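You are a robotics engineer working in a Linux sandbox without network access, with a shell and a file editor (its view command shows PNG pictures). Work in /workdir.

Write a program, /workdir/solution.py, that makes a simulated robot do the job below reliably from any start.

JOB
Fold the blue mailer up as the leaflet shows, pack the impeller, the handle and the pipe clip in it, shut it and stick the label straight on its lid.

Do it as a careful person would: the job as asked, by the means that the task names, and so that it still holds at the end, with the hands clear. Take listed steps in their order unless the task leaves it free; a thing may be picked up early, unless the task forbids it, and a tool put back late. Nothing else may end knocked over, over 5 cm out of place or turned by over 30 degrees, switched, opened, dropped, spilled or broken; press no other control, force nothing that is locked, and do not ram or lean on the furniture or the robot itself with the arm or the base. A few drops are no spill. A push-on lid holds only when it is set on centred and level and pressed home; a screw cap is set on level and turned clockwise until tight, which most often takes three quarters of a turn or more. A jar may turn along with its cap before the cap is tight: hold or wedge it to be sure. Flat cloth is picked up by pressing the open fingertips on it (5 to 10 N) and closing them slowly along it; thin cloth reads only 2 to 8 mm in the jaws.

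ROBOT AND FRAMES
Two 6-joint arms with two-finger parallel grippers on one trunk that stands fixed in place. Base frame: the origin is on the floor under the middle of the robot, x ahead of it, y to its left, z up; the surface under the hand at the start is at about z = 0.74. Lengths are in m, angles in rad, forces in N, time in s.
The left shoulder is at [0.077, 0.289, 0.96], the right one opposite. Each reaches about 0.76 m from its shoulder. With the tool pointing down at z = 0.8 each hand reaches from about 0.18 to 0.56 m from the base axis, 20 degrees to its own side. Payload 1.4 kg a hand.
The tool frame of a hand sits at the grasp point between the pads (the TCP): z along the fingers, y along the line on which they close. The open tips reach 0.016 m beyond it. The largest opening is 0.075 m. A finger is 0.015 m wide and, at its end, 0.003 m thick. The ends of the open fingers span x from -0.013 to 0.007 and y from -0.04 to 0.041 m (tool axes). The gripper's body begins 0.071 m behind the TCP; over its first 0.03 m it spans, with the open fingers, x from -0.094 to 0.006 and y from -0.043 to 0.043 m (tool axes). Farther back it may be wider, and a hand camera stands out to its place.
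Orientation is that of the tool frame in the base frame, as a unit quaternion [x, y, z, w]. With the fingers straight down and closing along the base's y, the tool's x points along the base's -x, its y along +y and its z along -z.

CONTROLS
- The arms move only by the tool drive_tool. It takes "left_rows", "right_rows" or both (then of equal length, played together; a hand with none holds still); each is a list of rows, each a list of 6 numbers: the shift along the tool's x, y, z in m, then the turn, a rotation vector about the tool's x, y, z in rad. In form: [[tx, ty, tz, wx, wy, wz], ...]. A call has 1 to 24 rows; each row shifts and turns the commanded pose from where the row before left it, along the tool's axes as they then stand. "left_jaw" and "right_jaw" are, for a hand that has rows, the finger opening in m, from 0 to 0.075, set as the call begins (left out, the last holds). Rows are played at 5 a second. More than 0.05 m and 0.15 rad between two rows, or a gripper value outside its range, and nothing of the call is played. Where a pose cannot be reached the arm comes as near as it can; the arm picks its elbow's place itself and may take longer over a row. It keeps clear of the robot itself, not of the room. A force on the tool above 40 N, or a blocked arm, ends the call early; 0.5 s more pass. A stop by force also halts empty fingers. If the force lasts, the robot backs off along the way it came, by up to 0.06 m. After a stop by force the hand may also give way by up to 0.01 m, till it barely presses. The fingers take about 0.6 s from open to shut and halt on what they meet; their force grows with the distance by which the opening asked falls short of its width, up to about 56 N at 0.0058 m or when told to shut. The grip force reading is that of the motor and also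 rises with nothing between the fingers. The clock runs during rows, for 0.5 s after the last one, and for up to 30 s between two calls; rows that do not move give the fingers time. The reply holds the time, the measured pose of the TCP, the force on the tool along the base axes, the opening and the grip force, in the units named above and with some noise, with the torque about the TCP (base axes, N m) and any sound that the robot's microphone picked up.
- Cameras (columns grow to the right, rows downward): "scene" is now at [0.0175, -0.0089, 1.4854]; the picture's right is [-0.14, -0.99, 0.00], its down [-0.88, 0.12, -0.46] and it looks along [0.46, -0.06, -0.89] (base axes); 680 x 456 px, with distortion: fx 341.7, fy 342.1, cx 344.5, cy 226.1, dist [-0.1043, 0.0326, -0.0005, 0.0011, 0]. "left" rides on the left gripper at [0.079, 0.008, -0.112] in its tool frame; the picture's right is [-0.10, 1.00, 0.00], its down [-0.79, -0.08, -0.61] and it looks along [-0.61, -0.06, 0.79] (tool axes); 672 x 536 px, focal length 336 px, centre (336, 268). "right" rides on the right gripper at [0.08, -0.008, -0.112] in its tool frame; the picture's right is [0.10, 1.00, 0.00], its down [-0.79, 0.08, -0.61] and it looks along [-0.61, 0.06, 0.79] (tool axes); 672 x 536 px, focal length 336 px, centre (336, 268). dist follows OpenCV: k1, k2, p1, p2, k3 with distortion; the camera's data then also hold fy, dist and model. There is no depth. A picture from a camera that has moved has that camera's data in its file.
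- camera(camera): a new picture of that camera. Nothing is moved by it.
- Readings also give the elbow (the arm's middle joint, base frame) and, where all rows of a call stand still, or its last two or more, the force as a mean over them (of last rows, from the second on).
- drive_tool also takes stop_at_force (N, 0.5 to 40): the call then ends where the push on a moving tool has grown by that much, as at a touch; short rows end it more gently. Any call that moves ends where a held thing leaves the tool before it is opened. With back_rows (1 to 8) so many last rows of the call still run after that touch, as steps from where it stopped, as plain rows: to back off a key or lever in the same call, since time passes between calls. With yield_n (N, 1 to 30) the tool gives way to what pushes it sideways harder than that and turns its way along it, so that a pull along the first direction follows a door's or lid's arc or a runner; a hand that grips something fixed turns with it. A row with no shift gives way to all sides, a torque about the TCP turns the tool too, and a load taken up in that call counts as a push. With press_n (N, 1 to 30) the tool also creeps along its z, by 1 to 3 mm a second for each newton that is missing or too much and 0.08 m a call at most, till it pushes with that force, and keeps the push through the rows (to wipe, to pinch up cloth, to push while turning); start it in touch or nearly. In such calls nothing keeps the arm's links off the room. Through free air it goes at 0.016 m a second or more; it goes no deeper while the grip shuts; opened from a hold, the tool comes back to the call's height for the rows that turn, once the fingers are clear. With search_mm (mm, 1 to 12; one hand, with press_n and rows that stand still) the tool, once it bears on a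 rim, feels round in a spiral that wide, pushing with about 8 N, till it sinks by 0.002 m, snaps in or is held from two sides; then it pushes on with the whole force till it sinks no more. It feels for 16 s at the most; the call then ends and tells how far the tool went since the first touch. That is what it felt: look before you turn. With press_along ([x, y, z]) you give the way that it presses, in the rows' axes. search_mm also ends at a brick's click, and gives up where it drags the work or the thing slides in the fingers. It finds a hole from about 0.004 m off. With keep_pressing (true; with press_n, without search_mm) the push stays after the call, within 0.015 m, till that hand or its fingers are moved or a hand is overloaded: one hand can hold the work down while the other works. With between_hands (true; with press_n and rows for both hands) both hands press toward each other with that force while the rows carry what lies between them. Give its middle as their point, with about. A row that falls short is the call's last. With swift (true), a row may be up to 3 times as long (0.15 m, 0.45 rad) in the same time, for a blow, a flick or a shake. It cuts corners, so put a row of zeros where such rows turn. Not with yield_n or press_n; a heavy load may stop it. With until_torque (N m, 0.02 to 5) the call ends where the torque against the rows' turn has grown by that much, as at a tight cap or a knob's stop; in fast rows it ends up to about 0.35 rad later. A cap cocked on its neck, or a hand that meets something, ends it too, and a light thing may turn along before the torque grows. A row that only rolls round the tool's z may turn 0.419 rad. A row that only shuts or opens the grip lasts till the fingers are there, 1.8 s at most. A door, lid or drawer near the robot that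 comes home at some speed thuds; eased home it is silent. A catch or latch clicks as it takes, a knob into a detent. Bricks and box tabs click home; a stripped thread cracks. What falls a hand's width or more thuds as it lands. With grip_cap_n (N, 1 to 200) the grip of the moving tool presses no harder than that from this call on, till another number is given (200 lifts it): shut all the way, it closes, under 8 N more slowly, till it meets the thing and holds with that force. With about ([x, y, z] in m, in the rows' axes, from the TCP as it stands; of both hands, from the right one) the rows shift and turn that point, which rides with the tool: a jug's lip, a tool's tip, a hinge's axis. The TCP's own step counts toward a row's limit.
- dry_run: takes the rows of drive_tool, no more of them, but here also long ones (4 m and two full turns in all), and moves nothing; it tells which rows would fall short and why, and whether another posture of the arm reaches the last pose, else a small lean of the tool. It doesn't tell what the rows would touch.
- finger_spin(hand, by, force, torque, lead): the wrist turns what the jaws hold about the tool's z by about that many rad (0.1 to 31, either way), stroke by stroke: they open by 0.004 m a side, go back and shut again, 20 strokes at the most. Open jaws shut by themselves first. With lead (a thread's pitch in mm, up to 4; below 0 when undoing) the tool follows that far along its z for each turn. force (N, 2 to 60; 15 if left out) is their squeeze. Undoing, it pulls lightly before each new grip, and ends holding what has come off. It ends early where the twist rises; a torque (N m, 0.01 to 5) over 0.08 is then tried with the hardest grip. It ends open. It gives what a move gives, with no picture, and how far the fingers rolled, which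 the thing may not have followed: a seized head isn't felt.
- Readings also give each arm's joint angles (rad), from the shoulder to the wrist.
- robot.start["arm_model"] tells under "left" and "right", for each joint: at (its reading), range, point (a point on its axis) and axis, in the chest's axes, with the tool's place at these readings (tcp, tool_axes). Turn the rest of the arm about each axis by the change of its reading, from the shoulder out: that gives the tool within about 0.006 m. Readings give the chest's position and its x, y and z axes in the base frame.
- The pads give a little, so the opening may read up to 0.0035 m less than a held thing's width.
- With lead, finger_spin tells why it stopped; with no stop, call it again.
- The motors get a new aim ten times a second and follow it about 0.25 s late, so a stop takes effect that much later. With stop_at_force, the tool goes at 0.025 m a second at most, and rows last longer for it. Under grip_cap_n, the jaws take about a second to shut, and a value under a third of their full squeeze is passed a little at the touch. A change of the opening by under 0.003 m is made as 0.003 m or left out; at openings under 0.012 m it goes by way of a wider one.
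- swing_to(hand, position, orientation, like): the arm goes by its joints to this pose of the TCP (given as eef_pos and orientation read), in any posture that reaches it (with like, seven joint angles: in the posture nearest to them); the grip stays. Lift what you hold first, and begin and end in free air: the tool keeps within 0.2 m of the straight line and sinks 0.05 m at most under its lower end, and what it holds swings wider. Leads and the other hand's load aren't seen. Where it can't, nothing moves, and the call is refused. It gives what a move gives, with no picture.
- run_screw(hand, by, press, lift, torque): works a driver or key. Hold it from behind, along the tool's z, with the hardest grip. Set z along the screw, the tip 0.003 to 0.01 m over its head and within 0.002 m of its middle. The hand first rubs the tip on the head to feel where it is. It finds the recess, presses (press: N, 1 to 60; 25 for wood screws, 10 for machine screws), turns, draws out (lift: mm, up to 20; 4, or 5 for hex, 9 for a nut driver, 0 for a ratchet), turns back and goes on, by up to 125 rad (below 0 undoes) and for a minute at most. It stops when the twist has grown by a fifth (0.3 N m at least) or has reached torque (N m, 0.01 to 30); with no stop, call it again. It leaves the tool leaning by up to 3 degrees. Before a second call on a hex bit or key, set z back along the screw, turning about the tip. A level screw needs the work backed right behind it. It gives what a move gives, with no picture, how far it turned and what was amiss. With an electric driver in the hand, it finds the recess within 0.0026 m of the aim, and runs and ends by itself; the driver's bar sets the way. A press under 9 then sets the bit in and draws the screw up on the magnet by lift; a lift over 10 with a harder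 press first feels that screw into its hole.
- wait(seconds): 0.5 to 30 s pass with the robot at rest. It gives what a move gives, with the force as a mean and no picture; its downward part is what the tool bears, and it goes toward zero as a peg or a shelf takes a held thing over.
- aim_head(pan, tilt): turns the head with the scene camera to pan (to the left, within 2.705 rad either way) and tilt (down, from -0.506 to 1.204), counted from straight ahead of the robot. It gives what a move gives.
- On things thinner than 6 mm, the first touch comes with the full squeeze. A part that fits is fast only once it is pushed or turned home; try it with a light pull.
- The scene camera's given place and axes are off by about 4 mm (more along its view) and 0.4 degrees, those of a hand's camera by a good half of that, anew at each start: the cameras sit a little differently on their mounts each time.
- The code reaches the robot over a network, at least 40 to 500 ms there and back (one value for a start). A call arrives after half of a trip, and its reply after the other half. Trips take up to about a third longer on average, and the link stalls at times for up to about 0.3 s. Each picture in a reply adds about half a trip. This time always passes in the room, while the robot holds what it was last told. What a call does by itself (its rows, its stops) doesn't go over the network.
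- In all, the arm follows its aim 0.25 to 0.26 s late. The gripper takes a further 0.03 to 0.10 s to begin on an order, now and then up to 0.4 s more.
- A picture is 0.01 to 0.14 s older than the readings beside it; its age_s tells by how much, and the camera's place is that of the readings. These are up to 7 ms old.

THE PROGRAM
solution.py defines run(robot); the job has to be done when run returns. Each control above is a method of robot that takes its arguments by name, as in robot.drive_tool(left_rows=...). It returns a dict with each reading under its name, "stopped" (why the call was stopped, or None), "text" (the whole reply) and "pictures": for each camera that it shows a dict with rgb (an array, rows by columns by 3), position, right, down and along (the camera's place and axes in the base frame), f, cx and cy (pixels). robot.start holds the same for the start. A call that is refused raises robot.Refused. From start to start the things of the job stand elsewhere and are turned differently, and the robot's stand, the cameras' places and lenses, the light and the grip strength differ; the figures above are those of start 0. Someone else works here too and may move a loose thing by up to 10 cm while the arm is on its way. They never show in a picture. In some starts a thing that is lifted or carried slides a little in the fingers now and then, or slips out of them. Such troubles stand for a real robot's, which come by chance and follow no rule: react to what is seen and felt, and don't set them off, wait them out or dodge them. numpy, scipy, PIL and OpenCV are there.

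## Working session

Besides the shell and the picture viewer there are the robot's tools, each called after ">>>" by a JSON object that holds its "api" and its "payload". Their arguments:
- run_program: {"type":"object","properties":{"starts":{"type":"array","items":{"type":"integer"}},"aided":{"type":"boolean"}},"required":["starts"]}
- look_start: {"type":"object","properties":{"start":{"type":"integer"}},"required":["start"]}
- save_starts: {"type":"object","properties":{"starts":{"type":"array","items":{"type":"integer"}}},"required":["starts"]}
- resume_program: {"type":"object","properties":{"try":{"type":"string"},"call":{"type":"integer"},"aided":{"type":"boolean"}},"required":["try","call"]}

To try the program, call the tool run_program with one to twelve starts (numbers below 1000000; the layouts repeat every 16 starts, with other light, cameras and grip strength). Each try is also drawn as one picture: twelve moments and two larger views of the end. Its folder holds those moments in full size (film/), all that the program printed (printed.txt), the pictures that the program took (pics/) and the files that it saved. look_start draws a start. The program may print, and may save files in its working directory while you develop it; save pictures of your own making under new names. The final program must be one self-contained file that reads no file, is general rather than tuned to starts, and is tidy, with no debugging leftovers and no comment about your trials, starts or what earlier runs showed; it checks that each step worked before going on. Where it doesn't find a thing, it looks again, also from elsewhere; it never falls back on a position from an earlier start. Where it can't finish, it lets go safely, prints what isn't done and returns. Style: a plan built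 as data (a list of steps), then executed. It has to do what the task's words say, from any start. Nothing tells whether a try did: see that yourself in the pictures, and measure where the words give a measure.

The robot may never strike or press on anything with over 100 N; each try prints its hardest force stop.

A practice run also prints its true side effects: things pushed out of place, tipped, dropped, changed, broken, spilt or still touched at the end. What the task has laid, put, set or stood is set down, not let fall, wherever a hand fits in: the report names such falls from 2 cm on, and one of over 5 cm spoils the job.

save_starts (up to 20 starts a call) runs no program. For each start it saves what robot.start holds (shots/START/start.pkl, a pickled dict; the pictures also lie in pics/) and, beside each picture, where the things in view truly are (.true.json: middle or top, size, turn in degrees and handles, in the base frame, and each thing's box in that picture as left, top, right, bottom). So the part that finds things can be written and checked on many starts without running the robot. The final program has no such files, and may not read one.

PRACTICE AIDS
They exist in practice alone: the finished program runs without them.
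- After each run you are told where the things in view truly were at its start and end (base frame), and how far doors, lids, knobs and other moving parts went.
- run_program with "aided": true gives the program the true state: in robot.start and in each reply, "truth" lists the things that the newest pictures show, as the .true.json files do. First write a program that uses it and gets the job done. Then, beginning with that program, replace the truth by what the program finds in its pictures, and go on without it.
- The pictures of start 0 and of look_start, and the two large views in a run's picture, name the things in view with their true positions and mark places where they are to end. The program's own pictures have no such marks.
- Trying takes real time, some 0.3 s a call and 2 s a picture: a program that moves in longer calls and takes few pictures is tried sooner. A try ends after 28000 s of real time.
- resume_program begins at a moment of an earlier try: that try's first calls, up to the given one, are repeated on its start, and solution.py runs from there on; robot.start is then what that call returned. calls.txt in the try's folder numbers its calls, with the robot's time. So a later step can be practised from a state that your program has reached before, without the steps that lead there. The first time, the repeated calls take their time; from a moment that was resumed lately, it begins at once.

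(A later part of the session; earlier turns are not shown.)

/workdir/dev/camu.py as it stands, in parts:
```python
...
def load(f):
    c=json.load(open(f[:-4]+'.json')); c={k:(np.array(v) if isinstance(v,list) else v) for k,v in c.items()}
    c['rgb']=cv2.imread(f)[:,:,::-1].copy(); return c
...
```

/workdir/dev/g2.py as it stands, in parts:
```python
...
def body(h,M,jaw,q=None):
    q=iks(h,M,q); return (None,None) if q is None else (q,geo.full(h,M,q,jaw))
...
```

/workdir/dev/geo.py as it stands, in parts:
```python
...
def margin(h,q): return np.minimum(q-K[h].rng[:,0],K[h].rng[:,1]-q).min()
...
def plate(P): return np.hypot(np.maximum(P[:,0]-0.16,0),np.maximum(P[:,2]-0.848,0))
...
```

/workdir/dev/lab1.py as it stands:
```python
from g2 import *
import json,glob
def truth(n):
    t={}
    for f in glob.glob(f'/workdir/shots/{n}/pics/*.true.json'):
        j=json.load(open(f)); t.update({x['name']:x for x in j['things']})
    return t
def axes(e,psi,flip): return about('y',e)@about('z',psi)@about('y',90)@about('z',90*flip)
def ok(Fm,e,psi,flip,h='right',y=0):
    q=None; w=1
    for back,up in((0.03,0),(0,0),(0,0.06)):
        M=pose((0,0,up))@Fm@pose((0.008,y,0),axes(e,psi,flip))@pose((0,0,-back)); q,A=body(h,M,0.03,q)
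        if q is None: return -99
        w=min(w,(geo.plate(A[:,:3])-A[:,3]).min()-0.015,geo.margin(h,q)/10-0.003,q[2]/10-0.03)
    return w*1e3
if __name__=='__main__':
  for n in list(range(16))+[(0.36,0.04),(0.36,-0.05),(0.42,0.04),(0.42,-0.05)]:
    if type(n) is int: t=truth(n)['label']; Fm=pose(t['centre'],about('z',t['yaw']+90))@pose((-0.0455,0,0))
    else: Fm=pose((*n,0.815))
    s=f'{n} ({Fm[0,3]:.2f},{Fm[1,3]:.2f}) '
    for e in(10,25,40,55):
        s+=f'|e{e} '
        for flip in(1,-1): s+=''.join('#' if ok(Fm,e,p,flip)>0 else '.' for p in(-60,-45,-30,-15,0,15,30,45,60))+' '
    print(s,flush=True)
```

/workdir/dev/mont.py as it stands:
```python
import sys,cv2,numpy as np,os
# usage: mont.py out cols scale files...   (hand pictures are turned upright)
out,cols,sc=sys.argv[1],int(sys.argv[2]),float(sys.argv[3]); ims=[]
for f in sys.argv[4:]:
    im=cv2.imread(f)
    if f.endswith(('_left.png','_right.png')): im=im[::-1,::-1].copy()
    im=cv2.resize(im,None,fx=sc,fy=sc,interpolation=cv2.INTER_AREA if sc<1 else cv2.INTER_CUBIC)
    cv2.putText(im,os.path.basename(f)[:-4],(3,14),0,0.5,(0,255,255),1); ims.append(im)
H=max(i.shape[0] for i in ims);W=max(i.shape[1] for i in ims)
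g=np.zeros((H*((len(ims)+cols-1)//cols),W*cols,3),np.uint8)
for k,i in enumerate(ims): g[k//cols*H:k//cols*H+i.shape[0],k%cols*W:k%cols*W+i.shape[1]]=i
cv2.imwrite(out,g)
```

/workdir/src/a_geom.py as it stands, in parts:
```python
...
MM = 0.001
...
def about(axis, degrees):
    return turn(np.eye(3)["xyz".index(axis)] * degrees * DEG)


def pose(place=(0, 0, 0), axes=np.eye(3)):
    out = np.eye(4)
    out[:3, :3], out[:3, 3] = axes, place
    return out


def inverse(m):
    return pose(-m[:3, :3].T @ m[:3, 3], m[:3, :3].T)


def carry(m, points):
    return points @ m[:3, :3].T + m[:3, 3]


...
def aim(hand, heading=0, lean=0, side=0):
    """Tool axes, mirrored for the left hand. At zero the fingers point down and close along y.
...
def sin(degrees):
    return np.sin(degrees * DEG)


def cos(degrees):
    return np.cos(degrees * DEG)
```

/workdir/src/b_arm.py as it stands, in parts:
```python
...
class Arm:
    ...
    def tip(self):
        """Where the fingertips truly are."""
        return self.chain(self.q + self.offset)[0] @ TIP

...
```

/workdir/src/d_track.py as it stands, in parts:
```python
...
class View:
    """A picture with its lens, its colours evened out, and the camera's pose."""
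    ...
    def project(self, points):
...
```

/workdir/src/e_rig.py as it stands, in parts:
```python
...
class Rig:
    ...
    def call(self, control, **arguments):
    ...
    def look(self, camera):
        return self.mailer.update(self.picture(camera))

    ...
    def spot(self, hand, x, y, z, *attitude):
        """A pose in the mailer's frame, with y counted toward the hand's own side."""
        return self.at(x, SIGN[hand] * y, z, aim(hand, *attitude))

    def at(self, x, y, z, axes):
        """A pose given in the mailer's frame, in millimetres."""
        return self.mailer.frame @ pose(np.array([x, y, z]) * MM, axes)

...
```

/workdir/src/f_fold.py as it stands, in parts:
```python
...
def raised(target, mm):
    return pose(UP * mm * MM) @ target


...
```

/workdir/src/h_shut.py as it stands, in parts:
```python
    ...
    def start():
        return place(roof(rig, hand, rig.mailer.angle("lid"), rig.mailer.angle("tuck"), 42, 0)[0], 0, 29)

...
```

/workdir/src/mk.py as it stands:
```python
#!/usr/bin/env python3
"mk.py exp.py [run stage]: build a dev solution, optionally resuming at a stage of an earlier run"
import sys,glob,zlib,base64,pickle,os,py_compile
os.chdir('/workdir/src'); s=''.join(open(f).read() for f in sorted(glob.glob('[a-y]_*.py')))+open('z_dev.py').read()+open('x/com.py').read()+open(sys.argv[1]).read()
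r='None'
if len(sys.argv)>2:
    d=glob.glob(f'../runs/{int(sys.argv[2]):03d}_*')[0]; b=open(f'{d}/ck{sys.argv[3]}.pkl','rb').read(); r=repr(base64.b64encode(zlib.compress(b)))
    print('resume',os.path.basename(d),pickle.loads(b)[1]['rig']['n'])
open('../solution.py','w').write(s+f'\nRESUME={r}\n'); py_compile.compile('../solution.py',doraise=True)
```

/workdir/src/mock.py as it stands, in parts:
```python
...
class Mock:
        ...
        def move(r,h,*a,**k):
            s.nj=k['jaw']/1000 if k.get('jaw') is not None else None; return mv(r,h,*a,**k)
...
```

```bash
cd /workdir/dev; cat > lab2.py <<'E'
from lab1 import *
def ok2(Fm,e,psi,flip,h,y,feeder=True):
    q=None; w=1
    for back,up in((0,0),(0.03,0),(0,0.06)):
        M=pose((0,0,up))@Fm@pose((0.010,y,0),axes(e,psi,flip))@pose((0,0,-back)); q,A=body(h,M,0.024,q)
        if q is None: return '.'
        if min((geo.plate(A[:,:3])-A[:,3]).min()-0.013,geo.margin(h,q)/10-0.003,q[2]/10-0.03)<0: return ','
        if feeder:
            L=S.carry(S.inverse(Fm),A[:,:3]); d=np.maximum(np.maximum(0.023-L[:,0],np.abs(L[:,1])-0.06),L[:,2])-A[:,3]
            if d.min()<0.002: return 'f'
        if (A[:,2]-A[:,3]).min()<0.75: return 't'
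    return '#'
PS=range(-105,106,15)
if __name__=='__main__':
  for n in (2,11,8,4):
    t=truth(n)['label']; Fm=pose(t['centre'],about('z',t['yaw']+90))@pose((-0.0455,0,0))
    for h,y in (('left',0.036),('left',0),('right',0),('right',0.036),('right',-0.036)):
      s=f'{n:2} {h[0]} {y:6} '
      for e in(5,25,45,65):
        s+=f'|e{e} '
        for flip in(1,-1): s+=''.join(ok2(Fm,e,p,flip,h,y) for p in PS)+' '
      print(s,flush=True)
E
python3 lab2.py
```

```text
 2 l  0.036 |e5 ,,,,,,......... f,,,,,,........ |e25 ,,,,,,......... .,,,,.......... |e45 ,,,,,,......... ............... |e65 .,fff.......... ............... 
 2 l      0 |e5 ,,,,,,......... .,,,,,,........ |e25 ,,,,,,......... .,,,,.......... |e45 ,,,,,.......... ............... |e65 ,,fff.......... ............... 
 2 r      0 |e5 .,,,,...,,,.... ..,,,,....,,,.. |e25 .,......,,,,... ..,,,.......... |e45 ........,,,,,.. ..ff,,......... |e65 .....###,,,,f.. .ffff###....... 
 2 r  0.036 |e5 .,,,,,..,,,,... ...,,,,...,,,.. |e25 .........,,,,.. ..,,,,......... |e45 ........,,,,,.. ..ff,,......... |e65 ......##,,,,f.. ..fff####...... 
 2 r -0.036 |e5 ,,,,...,,,,.... ..,,.......,... |e25 .,......,,,,... ..,,,.......... |e45 .......,,,,,... .fff,.......... |e65 ....f##,,,,,... .ffff###....... 
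11 l  0.036 |e5 #,..,,,,,...... ff,,,.,,,...... |e25 .,,,,,,,,...... .f,,,,,........ |e45 .,,,,,,,....... ...f#.......... |e65 .ffff,,........ ............... 
11 l      0 |e5 f,,,,,,,,...... f,,,,,,,,...... |e25 .,,,,,,,....... .,,,,,,........ |e45 .,,,,,,,....... ............... |e65 .ff,,,,........ ............... 
11 r      0 |e5 ...,,,,,..,,,,, ....,,,,,,.,,,, |e25 ......,,,,,,,,. ...,,,,,,,...,, |e45 ..........,,,,. ...f,,,,....... |e65 ..........,,,,. ..ff,,,,,...... 
11 r  0.036 |e5 ....,,,,..,,,,, .....,,,,,..,,, |e25 ...........,,,. ....,,,,,..,.,, |e45 ...........,,,. ...f#,,,,...... |e65 ...........,,,. ...ff##,,...... 
11 r -0.036 |e5 ..,,,,,,..,,,,. ...,,,,,,,.,,,, |e25 .....,,,.,,,,,. ..,,,,,,,,...,, |e45 .........,,,,,. ..,,,,,,....... |e65 .........,,,,,. ..,,,,,,....... 
 8 l  0.036 |e5 ............... ............... |e25 ............... ............... |e45 ............... ............... |e65 ............... ............... 
 8 l      0 |e5 ............... ............... |e25 ............... ............... |e45 ............... ............... |e65 ............... ............... 
 8 r      0 |e5 ......,........ ............... |e25 ....,,,,,...... ............... |e45 ....,,###...... ............... |e65 ...ff####...... ............... 
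 8 r  0.036 |e5 ......,,....... ............... |e25 .....,,,,...... ............... |e45 ....,,,##...... ............... |e65 ....,,###...... ............... 
 8 r -0.036 |e5 ......,........ ............... |e25 ....,,,,....... ............... |e45 ...#,,###...... ............... |e65 ...ff####...... ............... 
 4 l  0.036 |e5 ##,,,,......... .f,,,,,........ |e25 t#,,,,......... .ff,,.......... |e45 ft###.......... ............... |e65 fffff.......... ............... 
 4 l      0 |e5 f#,,,.......... ..,,,,,........ |e25 f#,,,.......... ..f,,.......... |e45 ft##........... ............... |e65 ffff........... ............... 
 4 r      0 |e5 ..t......,,.... ..........,,... |e25 ........,,,,... ..ff#.......... |e45 .......###ff... ..fff#......... |e65 ....f#####ff... ..fff###....... 
 4 r  0.036 |e5 ..t,.....,,.... ...,......,,... |e25 ........,,,,... ..f##,......... |e45 ........##ff... ..ff##......... |e65 ....f#####ff... ..fff####...... 
 4 r -0.036 |e5 .tt......,..... ..........,.... |e25 .t.....,,,,.... ..ff........... |e45 .......####f... ..fff.......... |e65 ...ff#####ff... ..fff###....... 
```

```bash
cd /workdir; python3 dev/mont.py /tmp/m.png 3 0.7 shots/{0,1,2,3,4,6,8,10,13,15,7,5}/pics/000_scene.png; python3 - <<'E'
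import pickle
for n in range(16):
    s=pickle.load(open(f'/workdir/shots/{n}/start.pkl','rb')); print(n,s['head pan, tilt'],[round(x,2) for x in s['left_eef_pos']],[round(x,2) for x in s['right_eef_pos']],end=' | ')
E
```

```text
0 [-0.14, 1.093] [0.32, 0.11, 0.95] [0.33, -0.21, 0.95] | 1 [0.019, 1.115] [0.35, 0.18, 0.95] [0.32, -0.08, 0.95] | 2 [-0.216, 1.068] [0.29, 0.16, 1.03] [0.31, -0.11, 0.95] | 3 [-0.141, 1.054] [0.32, 0.09, 0.95] [0.28, -0.18, 1.02] | 4 [-0.182, 1.11] [0.31, 0.13, 1.01] [0.34, -0.2, 0.95] | 5 [-0.232, 1.087] [0.32, 0.53, 0.95] [0.26, -0.08, 1.02] | 6 [-0.136, 1.141] [0.26, 0.46, 0.99] [0.31, -0.13, 0.95] | 7 [-0.047, 1.08] [0.23, 0.49, 1.0] [0.27, -0.04, 0.95] | 8 [-0.195, 0.995] [0.3, 0.4, 1.0] [0.32, -0.23, 0.97] | 9 [0.028, 1.014] [0.32, 0.35, 0.95] [0.27, -0.02, 0.95] | 10 [-0.209, 1.082] [0.32, 0.09, 0.95] [0.32, -0.22, 0.95] | 11 [0.159, 1.011] [0.22, 0.61, 0.96] [0.4, -0.3, 0.95] | 12 [-0.063, 1.162] [0.33, 0.22, 1.01] [0.27, -0.04, 0.95] | 13 [-0.117, 1.058] [0.31, 0.13, 0.99] [0.3, -0.14, 0.95] | 14 [-0.131, 1.147] [0.25, 0.49, 0.96] [0.31, -0.12, 0.95] | 15 [-0.243, 1.108] [0.3, 0.55, 0.96] [0.32, -0.08, 0.95] | 
```

View /tmp/m.png

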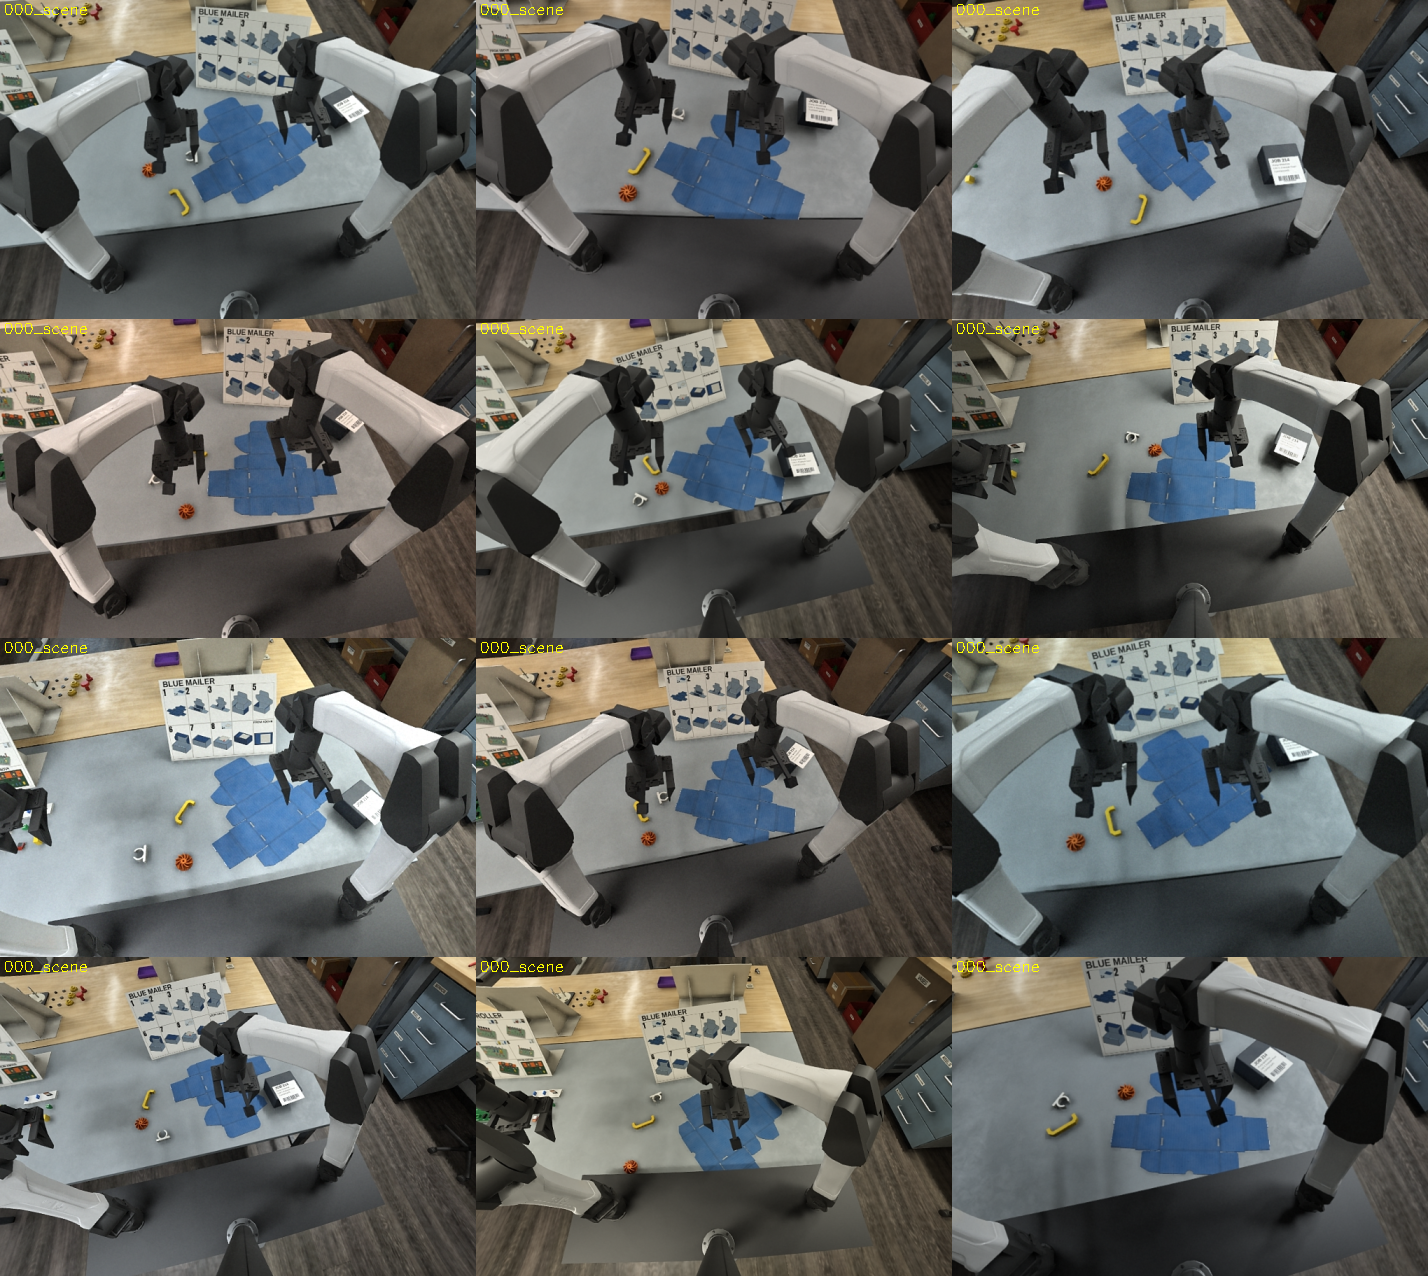

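```bash
cd /workdir/src; cat > x/l1.py <<'E'
def ax(e,psi,flip): return about('y',e)@about('z',psi)@about('y',90)@about('z',90*flip)
def snap(rig,tag):
    rig.call('camera',camera='left'); rig.call('camera',camera='right'); t=rig.truth['label']; a=rig.arms['right']
    print(tag,rig.n,'tip',a.tip[:3,3]*1e3,'F',a.force,f'j{a.jaw*1e3:.1f}/{a.squeeze}',{k:v for k,v in t.items() if k not in('name','box')})
E0=62
def lab(rig):
    h='right'; rig.move(h,pose((0.36,-0.16,0.87),aim(h,45,15))); rig.look(h)
    t=rig.truth['label']; L=pose(t['centre'],about('z',t['yaw']+90))@pose((-0.0455,0,0)); rig.L=L
    G=L@pose((0.012,0,-0.002),ax(E0,0,1))
    rig.move(h,[raised(G,120),G@pose((0,0,-0.05))],jaw=44,settle=1)
    rig.move('left',[pose((0.36,0.1,0.95),aim('left',60,15)),pose((0.39,-0.17,0.86),aim('left',100,35))],jaw=75); snap(rig,'pre')
    rig.move(h,G,step=8,settle=2); snap(rig,'at')
    rig.move(h,G,jaw=0,rest=6); snap(rig,'shut')
    for s in(15,35,60,90):
        rig.move(h,L@pose((0.012+s*MM*(1-cos(E0)),0,s*MM*sin(E0)),ax(E0,0,1)),step=6,loaded=True); snap(rig,f'peel {s}')
    rig.move(h,raised(rig.arms[h].goal,40)); snap(rig,'free')
def lay(rig):
    h='right'; rig.move('left',[pose((0.36,0.1,0.95),aim('left',60,15)),rig.spot('left',150,110,70,90,35)])
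    def P(x,z): return rig.at(x,-30,z,ax(E0,0,1))
    rig.move(h,P(170,120),loaded=True); snap(rig,'over')
    for x,z in((170,70),(160,50),(150,30),(142,14)):
        rig.move(h,P(x,z),step=6,loaded=True,settle=1); snap(rig,f'lay {z}')
    rig.move(h,P(142,18),jaw=14,rest=4); snap(rig,'open')
    for k in(10,25,50):
        rig.move(h,P(142-k,18),step=4); snap(rig,f'back {k}')
DEV=[(init,),(lab,),(lay,),(stop,)]
E
./mk.py x/l1.py; python3 mock.py 12
```

```text
== 0 init @0
== 1 lab @3
== 2 lay @32
EXC Trouble("the right hand can't reach [0.417, -0.148, 0.881]") [('lay', 1446), ('move', 31), ('move', 746), ('commands', 21), ('commands', 173)]
```

```bash
cd /workdir/src; sed -i 's/ax(E0,0,1)/ax(E0,0,-1)/g' x/l1.py; ./mk.py x/l1.py; python3 mock.py 12
```

```text
== 0 init @0
== 1 lab @3
== 2 lay @31 r:carm -8@36-48(162,-30,55) r:arm -11@36-51(160,-30,50)
== 3 stop @60
```

```bash
cd /workdir/src; sed -i "s/rig.spot('left',150,110,70,90,35)/rig.spot('left',165,150,50,90,45)/" x/l1.py; ./mk.py x/l1.py; python3 mock.py 12
```

```text
== 0 init @0
== 1 lab @3
== 2 lay @31
== 3 stop @60
```

>>> {"api": "run_program", "payload": {"starts": [12], "aided": true}}

```text
start 12: the program ran to its end; ended at 76 s after 66 calls; force stops 0; side effects: wp mailer right front ear is still touched; wp mailer back is still touched; picture: runs/079_start12/film.png
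truly, at the start (base frame, m): blue mailer middle [0.272, 0.047, 0.741], turned -117.0 degrees; impeller middle [0.475, 0.272, 0.748], turned 91.0 degrees; blue mailer inside top [0.276, 0.045, 0.743], turned -117.0 degrees; handle middle [0.223, 0.278, 0.748], turned -165.0 degrees; pipe clip middle [0.334, 0.328, 0.748], turned -176.0 degrees; label middle [0.42, -0.373, 0.815], turned -98.0 degrees; blue mailer right outer wall middle [0.217, -0.062, 0.741], turned to -0.0 degrees (shut 90.0, open 0.0); blue mailer right back ear middle [0.302, -0.091, 0.741], turned to 0.0 degrees (shut 90.0, open 0.0); blue mailer right wall top middle [0.2, -0.096, 0.741], turned to 0.0 degrees (shut 90.0, open 0.0); blue mailer back wall middle [0.353, 0.006, 0.741], turned to -0.0 degrees (shut 90.0, open 0.0); blue mailer right inner wall middle [0.184, -0.128, 0.741], turned to 0.0 degrees (shut 90.0, open 0.0); blue mailer front wall middle [0.192, 0.088, 0.741], turned to 0.0 degrees (shut 90.0, open 0.0); blue mailer right lid wing middle [0.386, -0.125, 0.741], turned to 0.0 degrees (shut 90.0, open 0.0); blue mailer left inner wall middle [0.361, 0.223, 0.741], turned to 0.0 degrees (shut 90.0, open 0.0); blue mailer left wall top middle [0.344, 0.19, 0.741], turned to 0.0 degrees (shut 90.0, open 0.0); blue mailer lid middle [0.433, -0.034, 0.741], turned to -0.0 degrees (shut 90.0, open 0.0)
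truly, at the end (base frame, m): blue mailer middle [0.245, 0.065, 0.742], turned -119.0 degrees; impeller middle [0.475, 0.272, 0.748], turned 91.0 degrees; blue mailer inside top [0.248, 0.063, 0.743], turned -119.0 degrees; handle middle [0.223, 0.278, 0.748], turned -165.0 degrees; pipe clip middle [0.334, 0.328, 0.748], turned -176.0 degrees; label middle [0.42, -0.373, 0.815], turned -98.0 degrees; blue mailer back wall middle [0.324, 0.021, 0.742], turned to -0.0 degrees (shut 90.0, open 0.0); blue mailer lid middle [0.401, -0.022, 0.742], turned to 0.0 degrees (shut 90.0, open 0.0); blue mailer right back ear middle [0.269, -0.074, 0.742], turned to 0.0 degrees (shut 90.0, open 0.0); blue mailer right lid wing middle [0.351, -0.111, 0.742], turned to 0.0 degrees (shut 90.0, open 0.0); blue mailer left lid wing middle [0.451, 0.067, 0.742], turned to 0.0 degrees (shut 90.0, open 0.0); blue mailer left back ear middle [0.376, 0.118, 0.742], turned to 0.0 degrees (shut 90.0, open 0.0); blue mailer tuck flap middle [0.476, -0.064, 0.742], turned to 0.0 degrees (shut 90.0, open 0.0); blue mailer right outer wall middle [0.185, -0.042, 0.742], turned to -0.0 degrees (shut 90.0, open 0.0); blue mailer right wall top middle [0.167, -0.074, 0.742], turned to 0.0 degrees (shut 90.0, open 0.0); blue mailer right inner wall middle [0.149, -0.106, 0.742], turned to 0.0 degrees (shut 90.0, open 0.0)
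truly, parts that move: blue mailer right outer wall turns from 90 (shut) to 0 (open) degrees: -0 at the start, -0 to -0 on the way, -0 at the end; blue mailer right back ear turns from 90 (shut) to 0 (open) degrees: 0 at the start, 0 to 0 on the way, 0 at the end; blue mailer right wall top turns from 90 (shut) to 0 (open) degrees: 0 at the start, 0 to 0 on the way, 0 at the end; blue mailer back wall turns from 90 (shut) to 0 (open) degrees: -0 at the start, -0 to -0 on the way, -0 at the end; blue mailer right inner wall turns from 90 (shut) to 0 (open) degrees: 0 at the start, 0 to 0 on the way, 0 at the end; blue mailer front wall turns from 90 (shut) to 0 (open) degrees: 0 at the start, 0 to 0 on the way, 0 at the end; blue mailer right lid wing turns from 90 (shut) to 0 (open) degrees: 0 at the start, 0 to 0 on the way, 0 at the end; blue mailer left inner wall turns from 90 (shut) to 0 (open) degrees: 0 at the start, 0 to 0 on the way, -0 at the end
0/41.4 {'centre': [0.42, -0.373, 0.815], 'size': [0.1, 0.091, 0.0], 'yaw': -98.0, 'tilt': 0, 'foot_top_z': [0.814, 0.816]}
peel 35 25 tip [ 405.1 -371.4  845.2] F [ 0.2  0.3 -3.4] j0.0/41.5 {'centre': [0.42, -0.373, 0.815], 'size': [0.1, 0.091, 0.0], 'yaw': -98.0, 'tilt': 0, 'foot_top_z': [0.814, 0.816]}
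peel 60 28 tip [ 419.  -373.4  867.9] F [ 1.   0.9 -2. ] j0.0/41.4 {'centre': [0.42, -0.373, 0.815], 'size': [0.1, 0.091, 0.0], 'yaw': -98.0, 'tilt': 0, 'foot_top_z': [0.814, 0.816]}
peel 90 31 tip [ 433.7 -374.5  893.5] F [-3.1  1.2 -0.9] j0.0/40.9 {'centre': [0.42, -0.373, 0.815], 'size': [0.1, 0.091, 0.0], 'yaw': -98.0, 'tilt': 0, 'foot_top_z': [0.814, 0.816]}
free 34 tip [ 437.  -375.4  935.9] F [ 0.3 -0.1 -1.5] j0.0/41.3 {'centre': [0.42, -0.373, 0.815], 'size': [0.1, 0.091, 0.0], 'yaw': -98.0, 'tilt': 0, 'foot_top_z': [0.814, 0.816]}
== 2 lay @34 t=40.9
over 39 tip [411.1 -50.6 860.7] F [-3.3 -4.3  1.7] j0.0/40.7 {'centre': [0.42, -0.373, 0.815], 'size': [0.1, 0.091, 0.0], 'yaw': -98.0, 'tilt': 0, 'foot_top_z': [0.814, 0.816]}
lay 70 43 tip [411.8 -56.6 809. ] F [-1.2 -0.6  0.5] j0.0/41.4 {'centre': [0.42, -0.373, 0.815], 'size': [0.1, 0.091, 0.0], 'yaw': -98.0, 'tilt': 0, 'foot_top_z': [0.814, 0.816]}
lay 50 47 tip [406.2 -51.9 790.2] F [-2.8 -4.   1.1] j0.0/41.4 {'centre': [0.42, -0.373, 0.815], 'size': [0.1, 0.091, 0.0], 'yaw': -98.0, 'tilt': 0, 'foot_top_z': [0.814, 0.816]}
lay 30 50 tip [396.8 -46.8 769.4] F [-0.4 -0.8  1.2] j0.0/41.9 {'centre': [0.42, -0.373, 0.815], 'size': [0.1, 0.091, 0.0], 'yaw': -98.0, 'tilt': 0, 'foot_top_z': [0.814, 0.816]}
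lay 14 54 tip [390.5 -43.7 755.5] F [2.  3.6 1.1] j0.0/41.6 {'centre': [0.42, -0.373, 0.815], 'size': [0.1, 0.091, 0.0], 'yaw': -98.0, 'tilt': 0, 'foot_top_z': [0.814, 0.816]}
open 57 tip [392.4 -44.3 760.4] F [-0.1 -1.5 -0.9] j14.1/0.0 {'centre': [0.42, -0.373, 0.815], 'size': [0.1, 0.091, 0.0], 'yaw': -98.0, 'tilt': 0, 'foot_top_z': [0.814, 0.816]}
back 10 60 tip [383.5 -44.8 760. ] F [ 2.4  1.8 -0.4] j13.9/0.1 {'centre': [0.42, -0.373, 0.815], 'size': [0.1, 0.091, 0.0], 'yaw': -98.0, 'tilt': 0, 'foot_top_z': [0.814, 0.816]}
back 25 63 tip [370.  -38.7 760.1] F [ 3.2  2.3 -0.8] j13.9/0.0 {'centre': [0.42, -0.373, 0.815], 'size': [0.1, 0.091, 0.0], 'yaw': -98.0, 'tilt': 0, 'foot_top_z': [0.814, 0.816]}
back 50 66 tip [349.8 -29.2 760. ] F [ 3.5  1.2 -1. ] j13.9/0.2 {'centre': [0.42, -0.373, 0.815], 'size': [0.1, 0.091, 0.0], 'yaw': -98.0, 'tilt': 0, 'foot_top_z': [0.814, 0.816]}
== 3 stop @66 t=75.4
```

```bash
cd /workdir; head -8 runs/079_*/printed.txt | cut -c1-100; d=runs/079_start12/pics; f=($(ls $d/*_left.png)); g=($(ls $d/*_right.png)); python3 dev/mont.py /tmp/m.png 3 0.7 ${f[@]:0:4} ${g[@]:1:4} ${f[-1]}
```

```text
== 0 init @0 t=0.0
== 1 lab @3 t=4.8
  look5 right 208/237 d [-2.8  6.4  8.7]
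pre 11 tip [ 365.5 -365.   858.1] F [-0.6 -0.2 -1.5] j44.0/0.0 {'centre': [0.42, -0.373, 0.815], 'si
at 16 tip [ 385.8 -366.5  812.3] F [ 0.4 -0.1  2. ] j44.0/0.1 {'centre': [0.42, -0.373, 0.815], 'siz
shut 19 tip [ 384.2 -367.7  815.1] F [-4.1  0.6  8.7] j0.0/41.4 {'centre': [0.42, -0.373, 0.815], 's
peel 15 22 tip [ 394.6 -369.3  828.2] F [ 0.   1.8 -2.8] j0.0/41.4 {'centre': [0.42, -0.373, 0.815],
peel 35 25 tip [ 405.1 -371.4  845.2] F [ 0.2  0.3 -3.4] j0.0/41.5 {'centre': [0.42, -0.373, 0.815],
```

View /tmp/m.png

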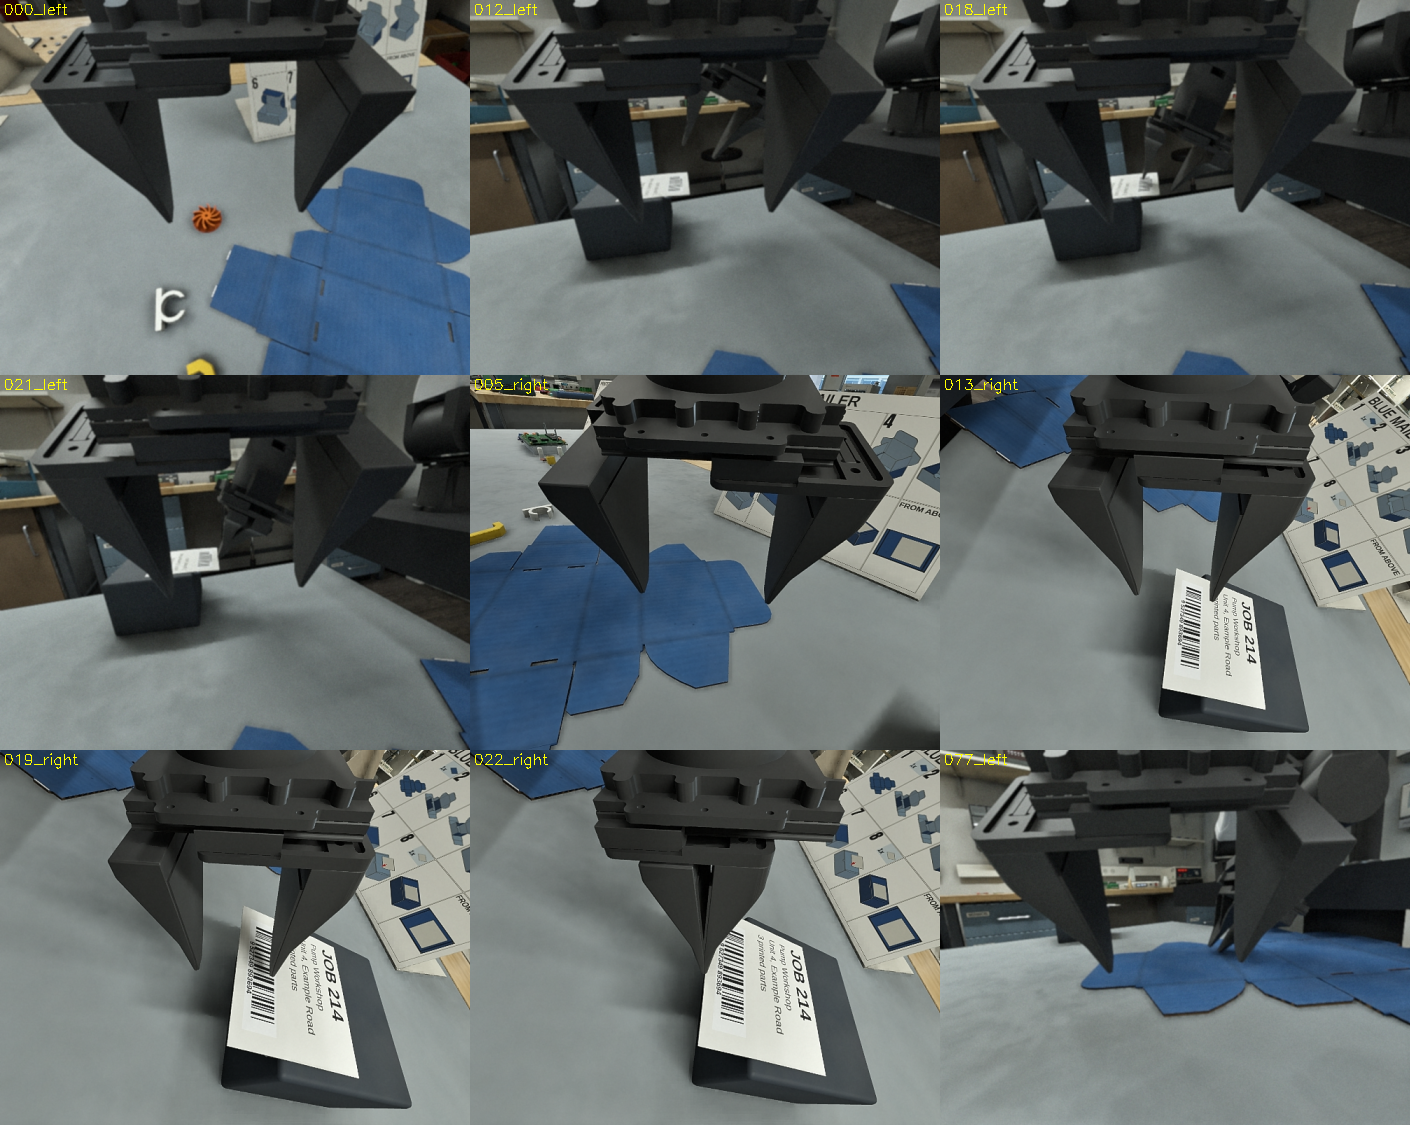

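```bash
cd /workdir; python3 - <<'E'
import json,glob,cv2,numpy as np,pickle,solution as S
rows=[]
for name in ('impeller','handle','pipe clip'):
    L=[]
    for f in glob.glob('shots/*/pics/000_left.true.json'):
        for t in json.load(open(f))['things']:
            if t['name']==name: b=t['box']; L.append(((b[2]-b[0])*(b[3]-b[1]),f,t))
    row=[]
    for _,f,t in sorted(L,key=lambda x:-x[0])[:6]:
        n=f.split('/')[1]; p=pickle.load(open(f'shots/{n}/start.pkl','rb'))['pictures']['left']; v=S.View('left',p)
        g=(np.arange(220)-110)*0.00055; M=S.pose(t['centre'],S.about('z',t['yaw']))
        P=S.carry(M,np.array([(a,-b,0.008) for b in g for a in g])); px=v.project(P).reshape(220,220,2).astype(np.float32)
        row.append(cv2.remap(np.asarray(p['rgb'])[:,:,::-1],px[...,0],px[...,1],cv2.INTER_CUBIC))
    rows.append(np.hstack(row))
cv2.imwrite('/tmp/m.png',np.vstack(rows))
E
```

```text
Traceback (most recent call last):
  File "<stdin>", line 7, in <module>
KeyError: 'box'
```

View /tmp/m.png

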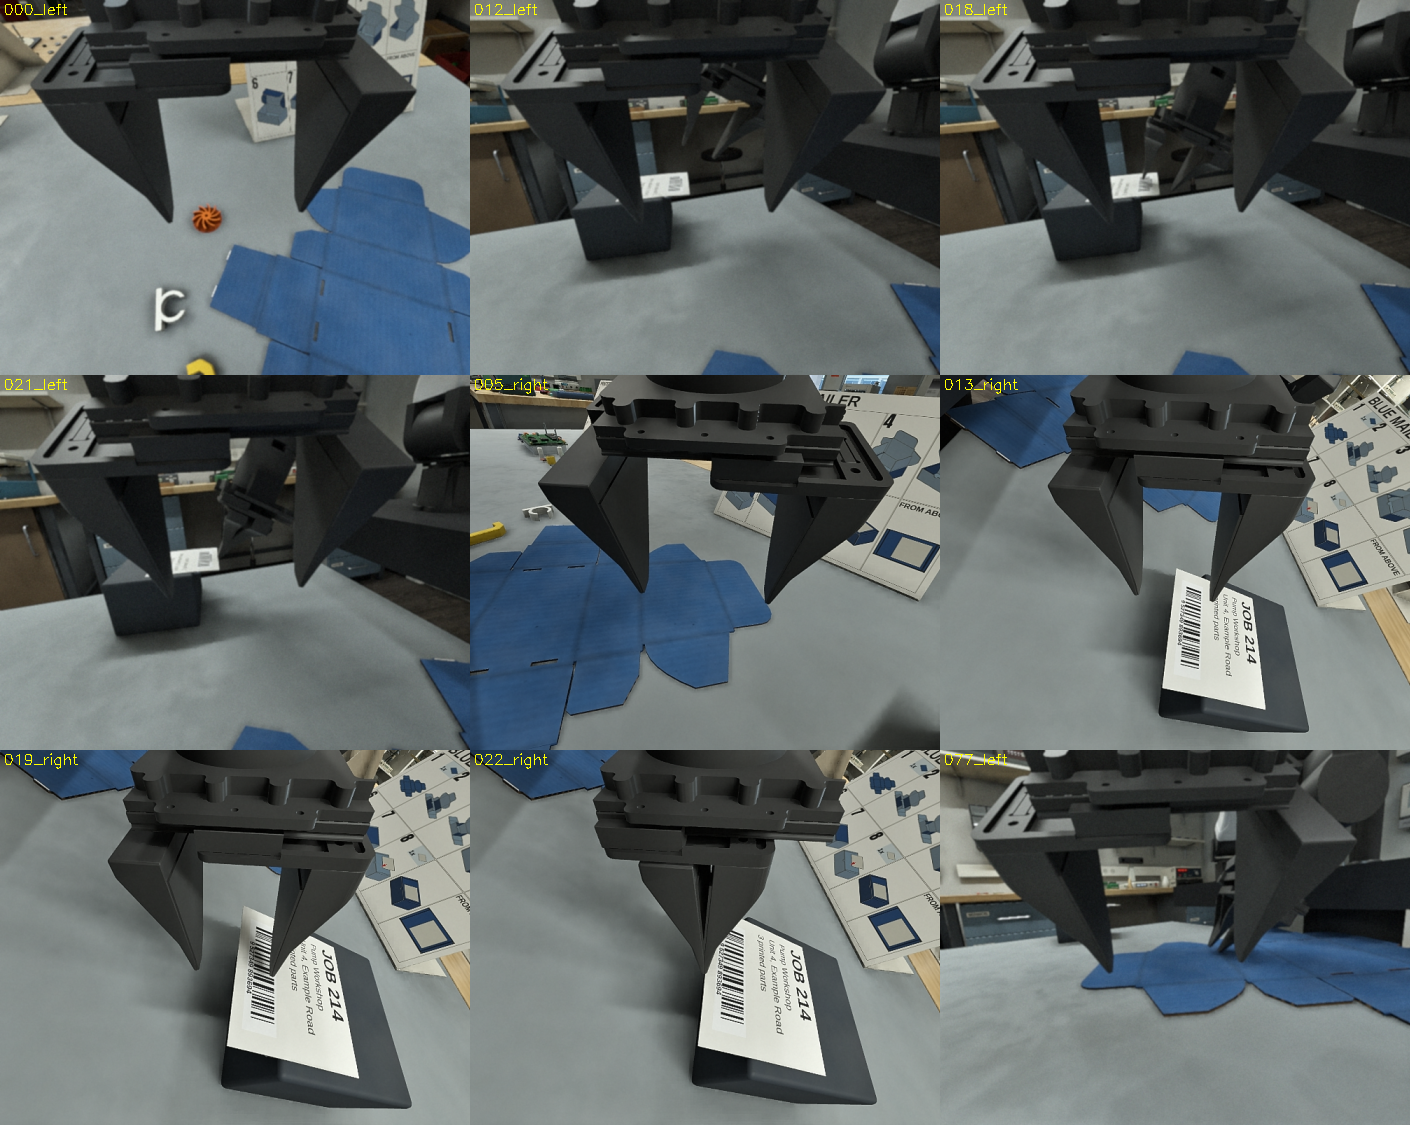

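```bash
cd /workdir; cat > dev/items.py <<'E'
import json,glob,cv2,numpy as np,pickle,sys; sys.path.insert(0,'/workdir'); import solution as S
rows=[]
for name in ('impeller','handle','pipe clip'):
    L=[]
    for f in glob.glob('/workdir/shots/*/pics/000_left.true.json'):
        for t in json.load(open(f))['things']:
            if t['name']==name and 'box' in t: b=t['box']; L.append(((b[2]-b[0])*(b[3]-b[1]),f,t))
    row=[]
    for _,f,t in sorted(L,key=lambda x:-x[0])[:5]:
        n=f.split('/')[3]; p=pickle.load(open(f'/workdir/shots/{n}/start.pkl','rb'))['pictures']['left']; v=S.View('left',p)
        g=(np.arange(240)-120)*0.0005; M=S.pose(t['centre'],S.about('z',t['yaw']))
        P=S.carry(M,np.array([(a,-b,0.008) for b in g for a in g])); px=v.project(P).reshape(240,240,2).astype(np.float32)
        row.append(cv2.remap(np.asarray(p['rgb'])[:,:,::-1],px[...,0],px[...,1],cv2.INTER_CUBIC))
    rows.append(np.hstack(row))
cv2.imwrite('/tmp/m.png',np.vstack(rows))
E
python3 dev/items.py && echo ok
```

```text
ok
```

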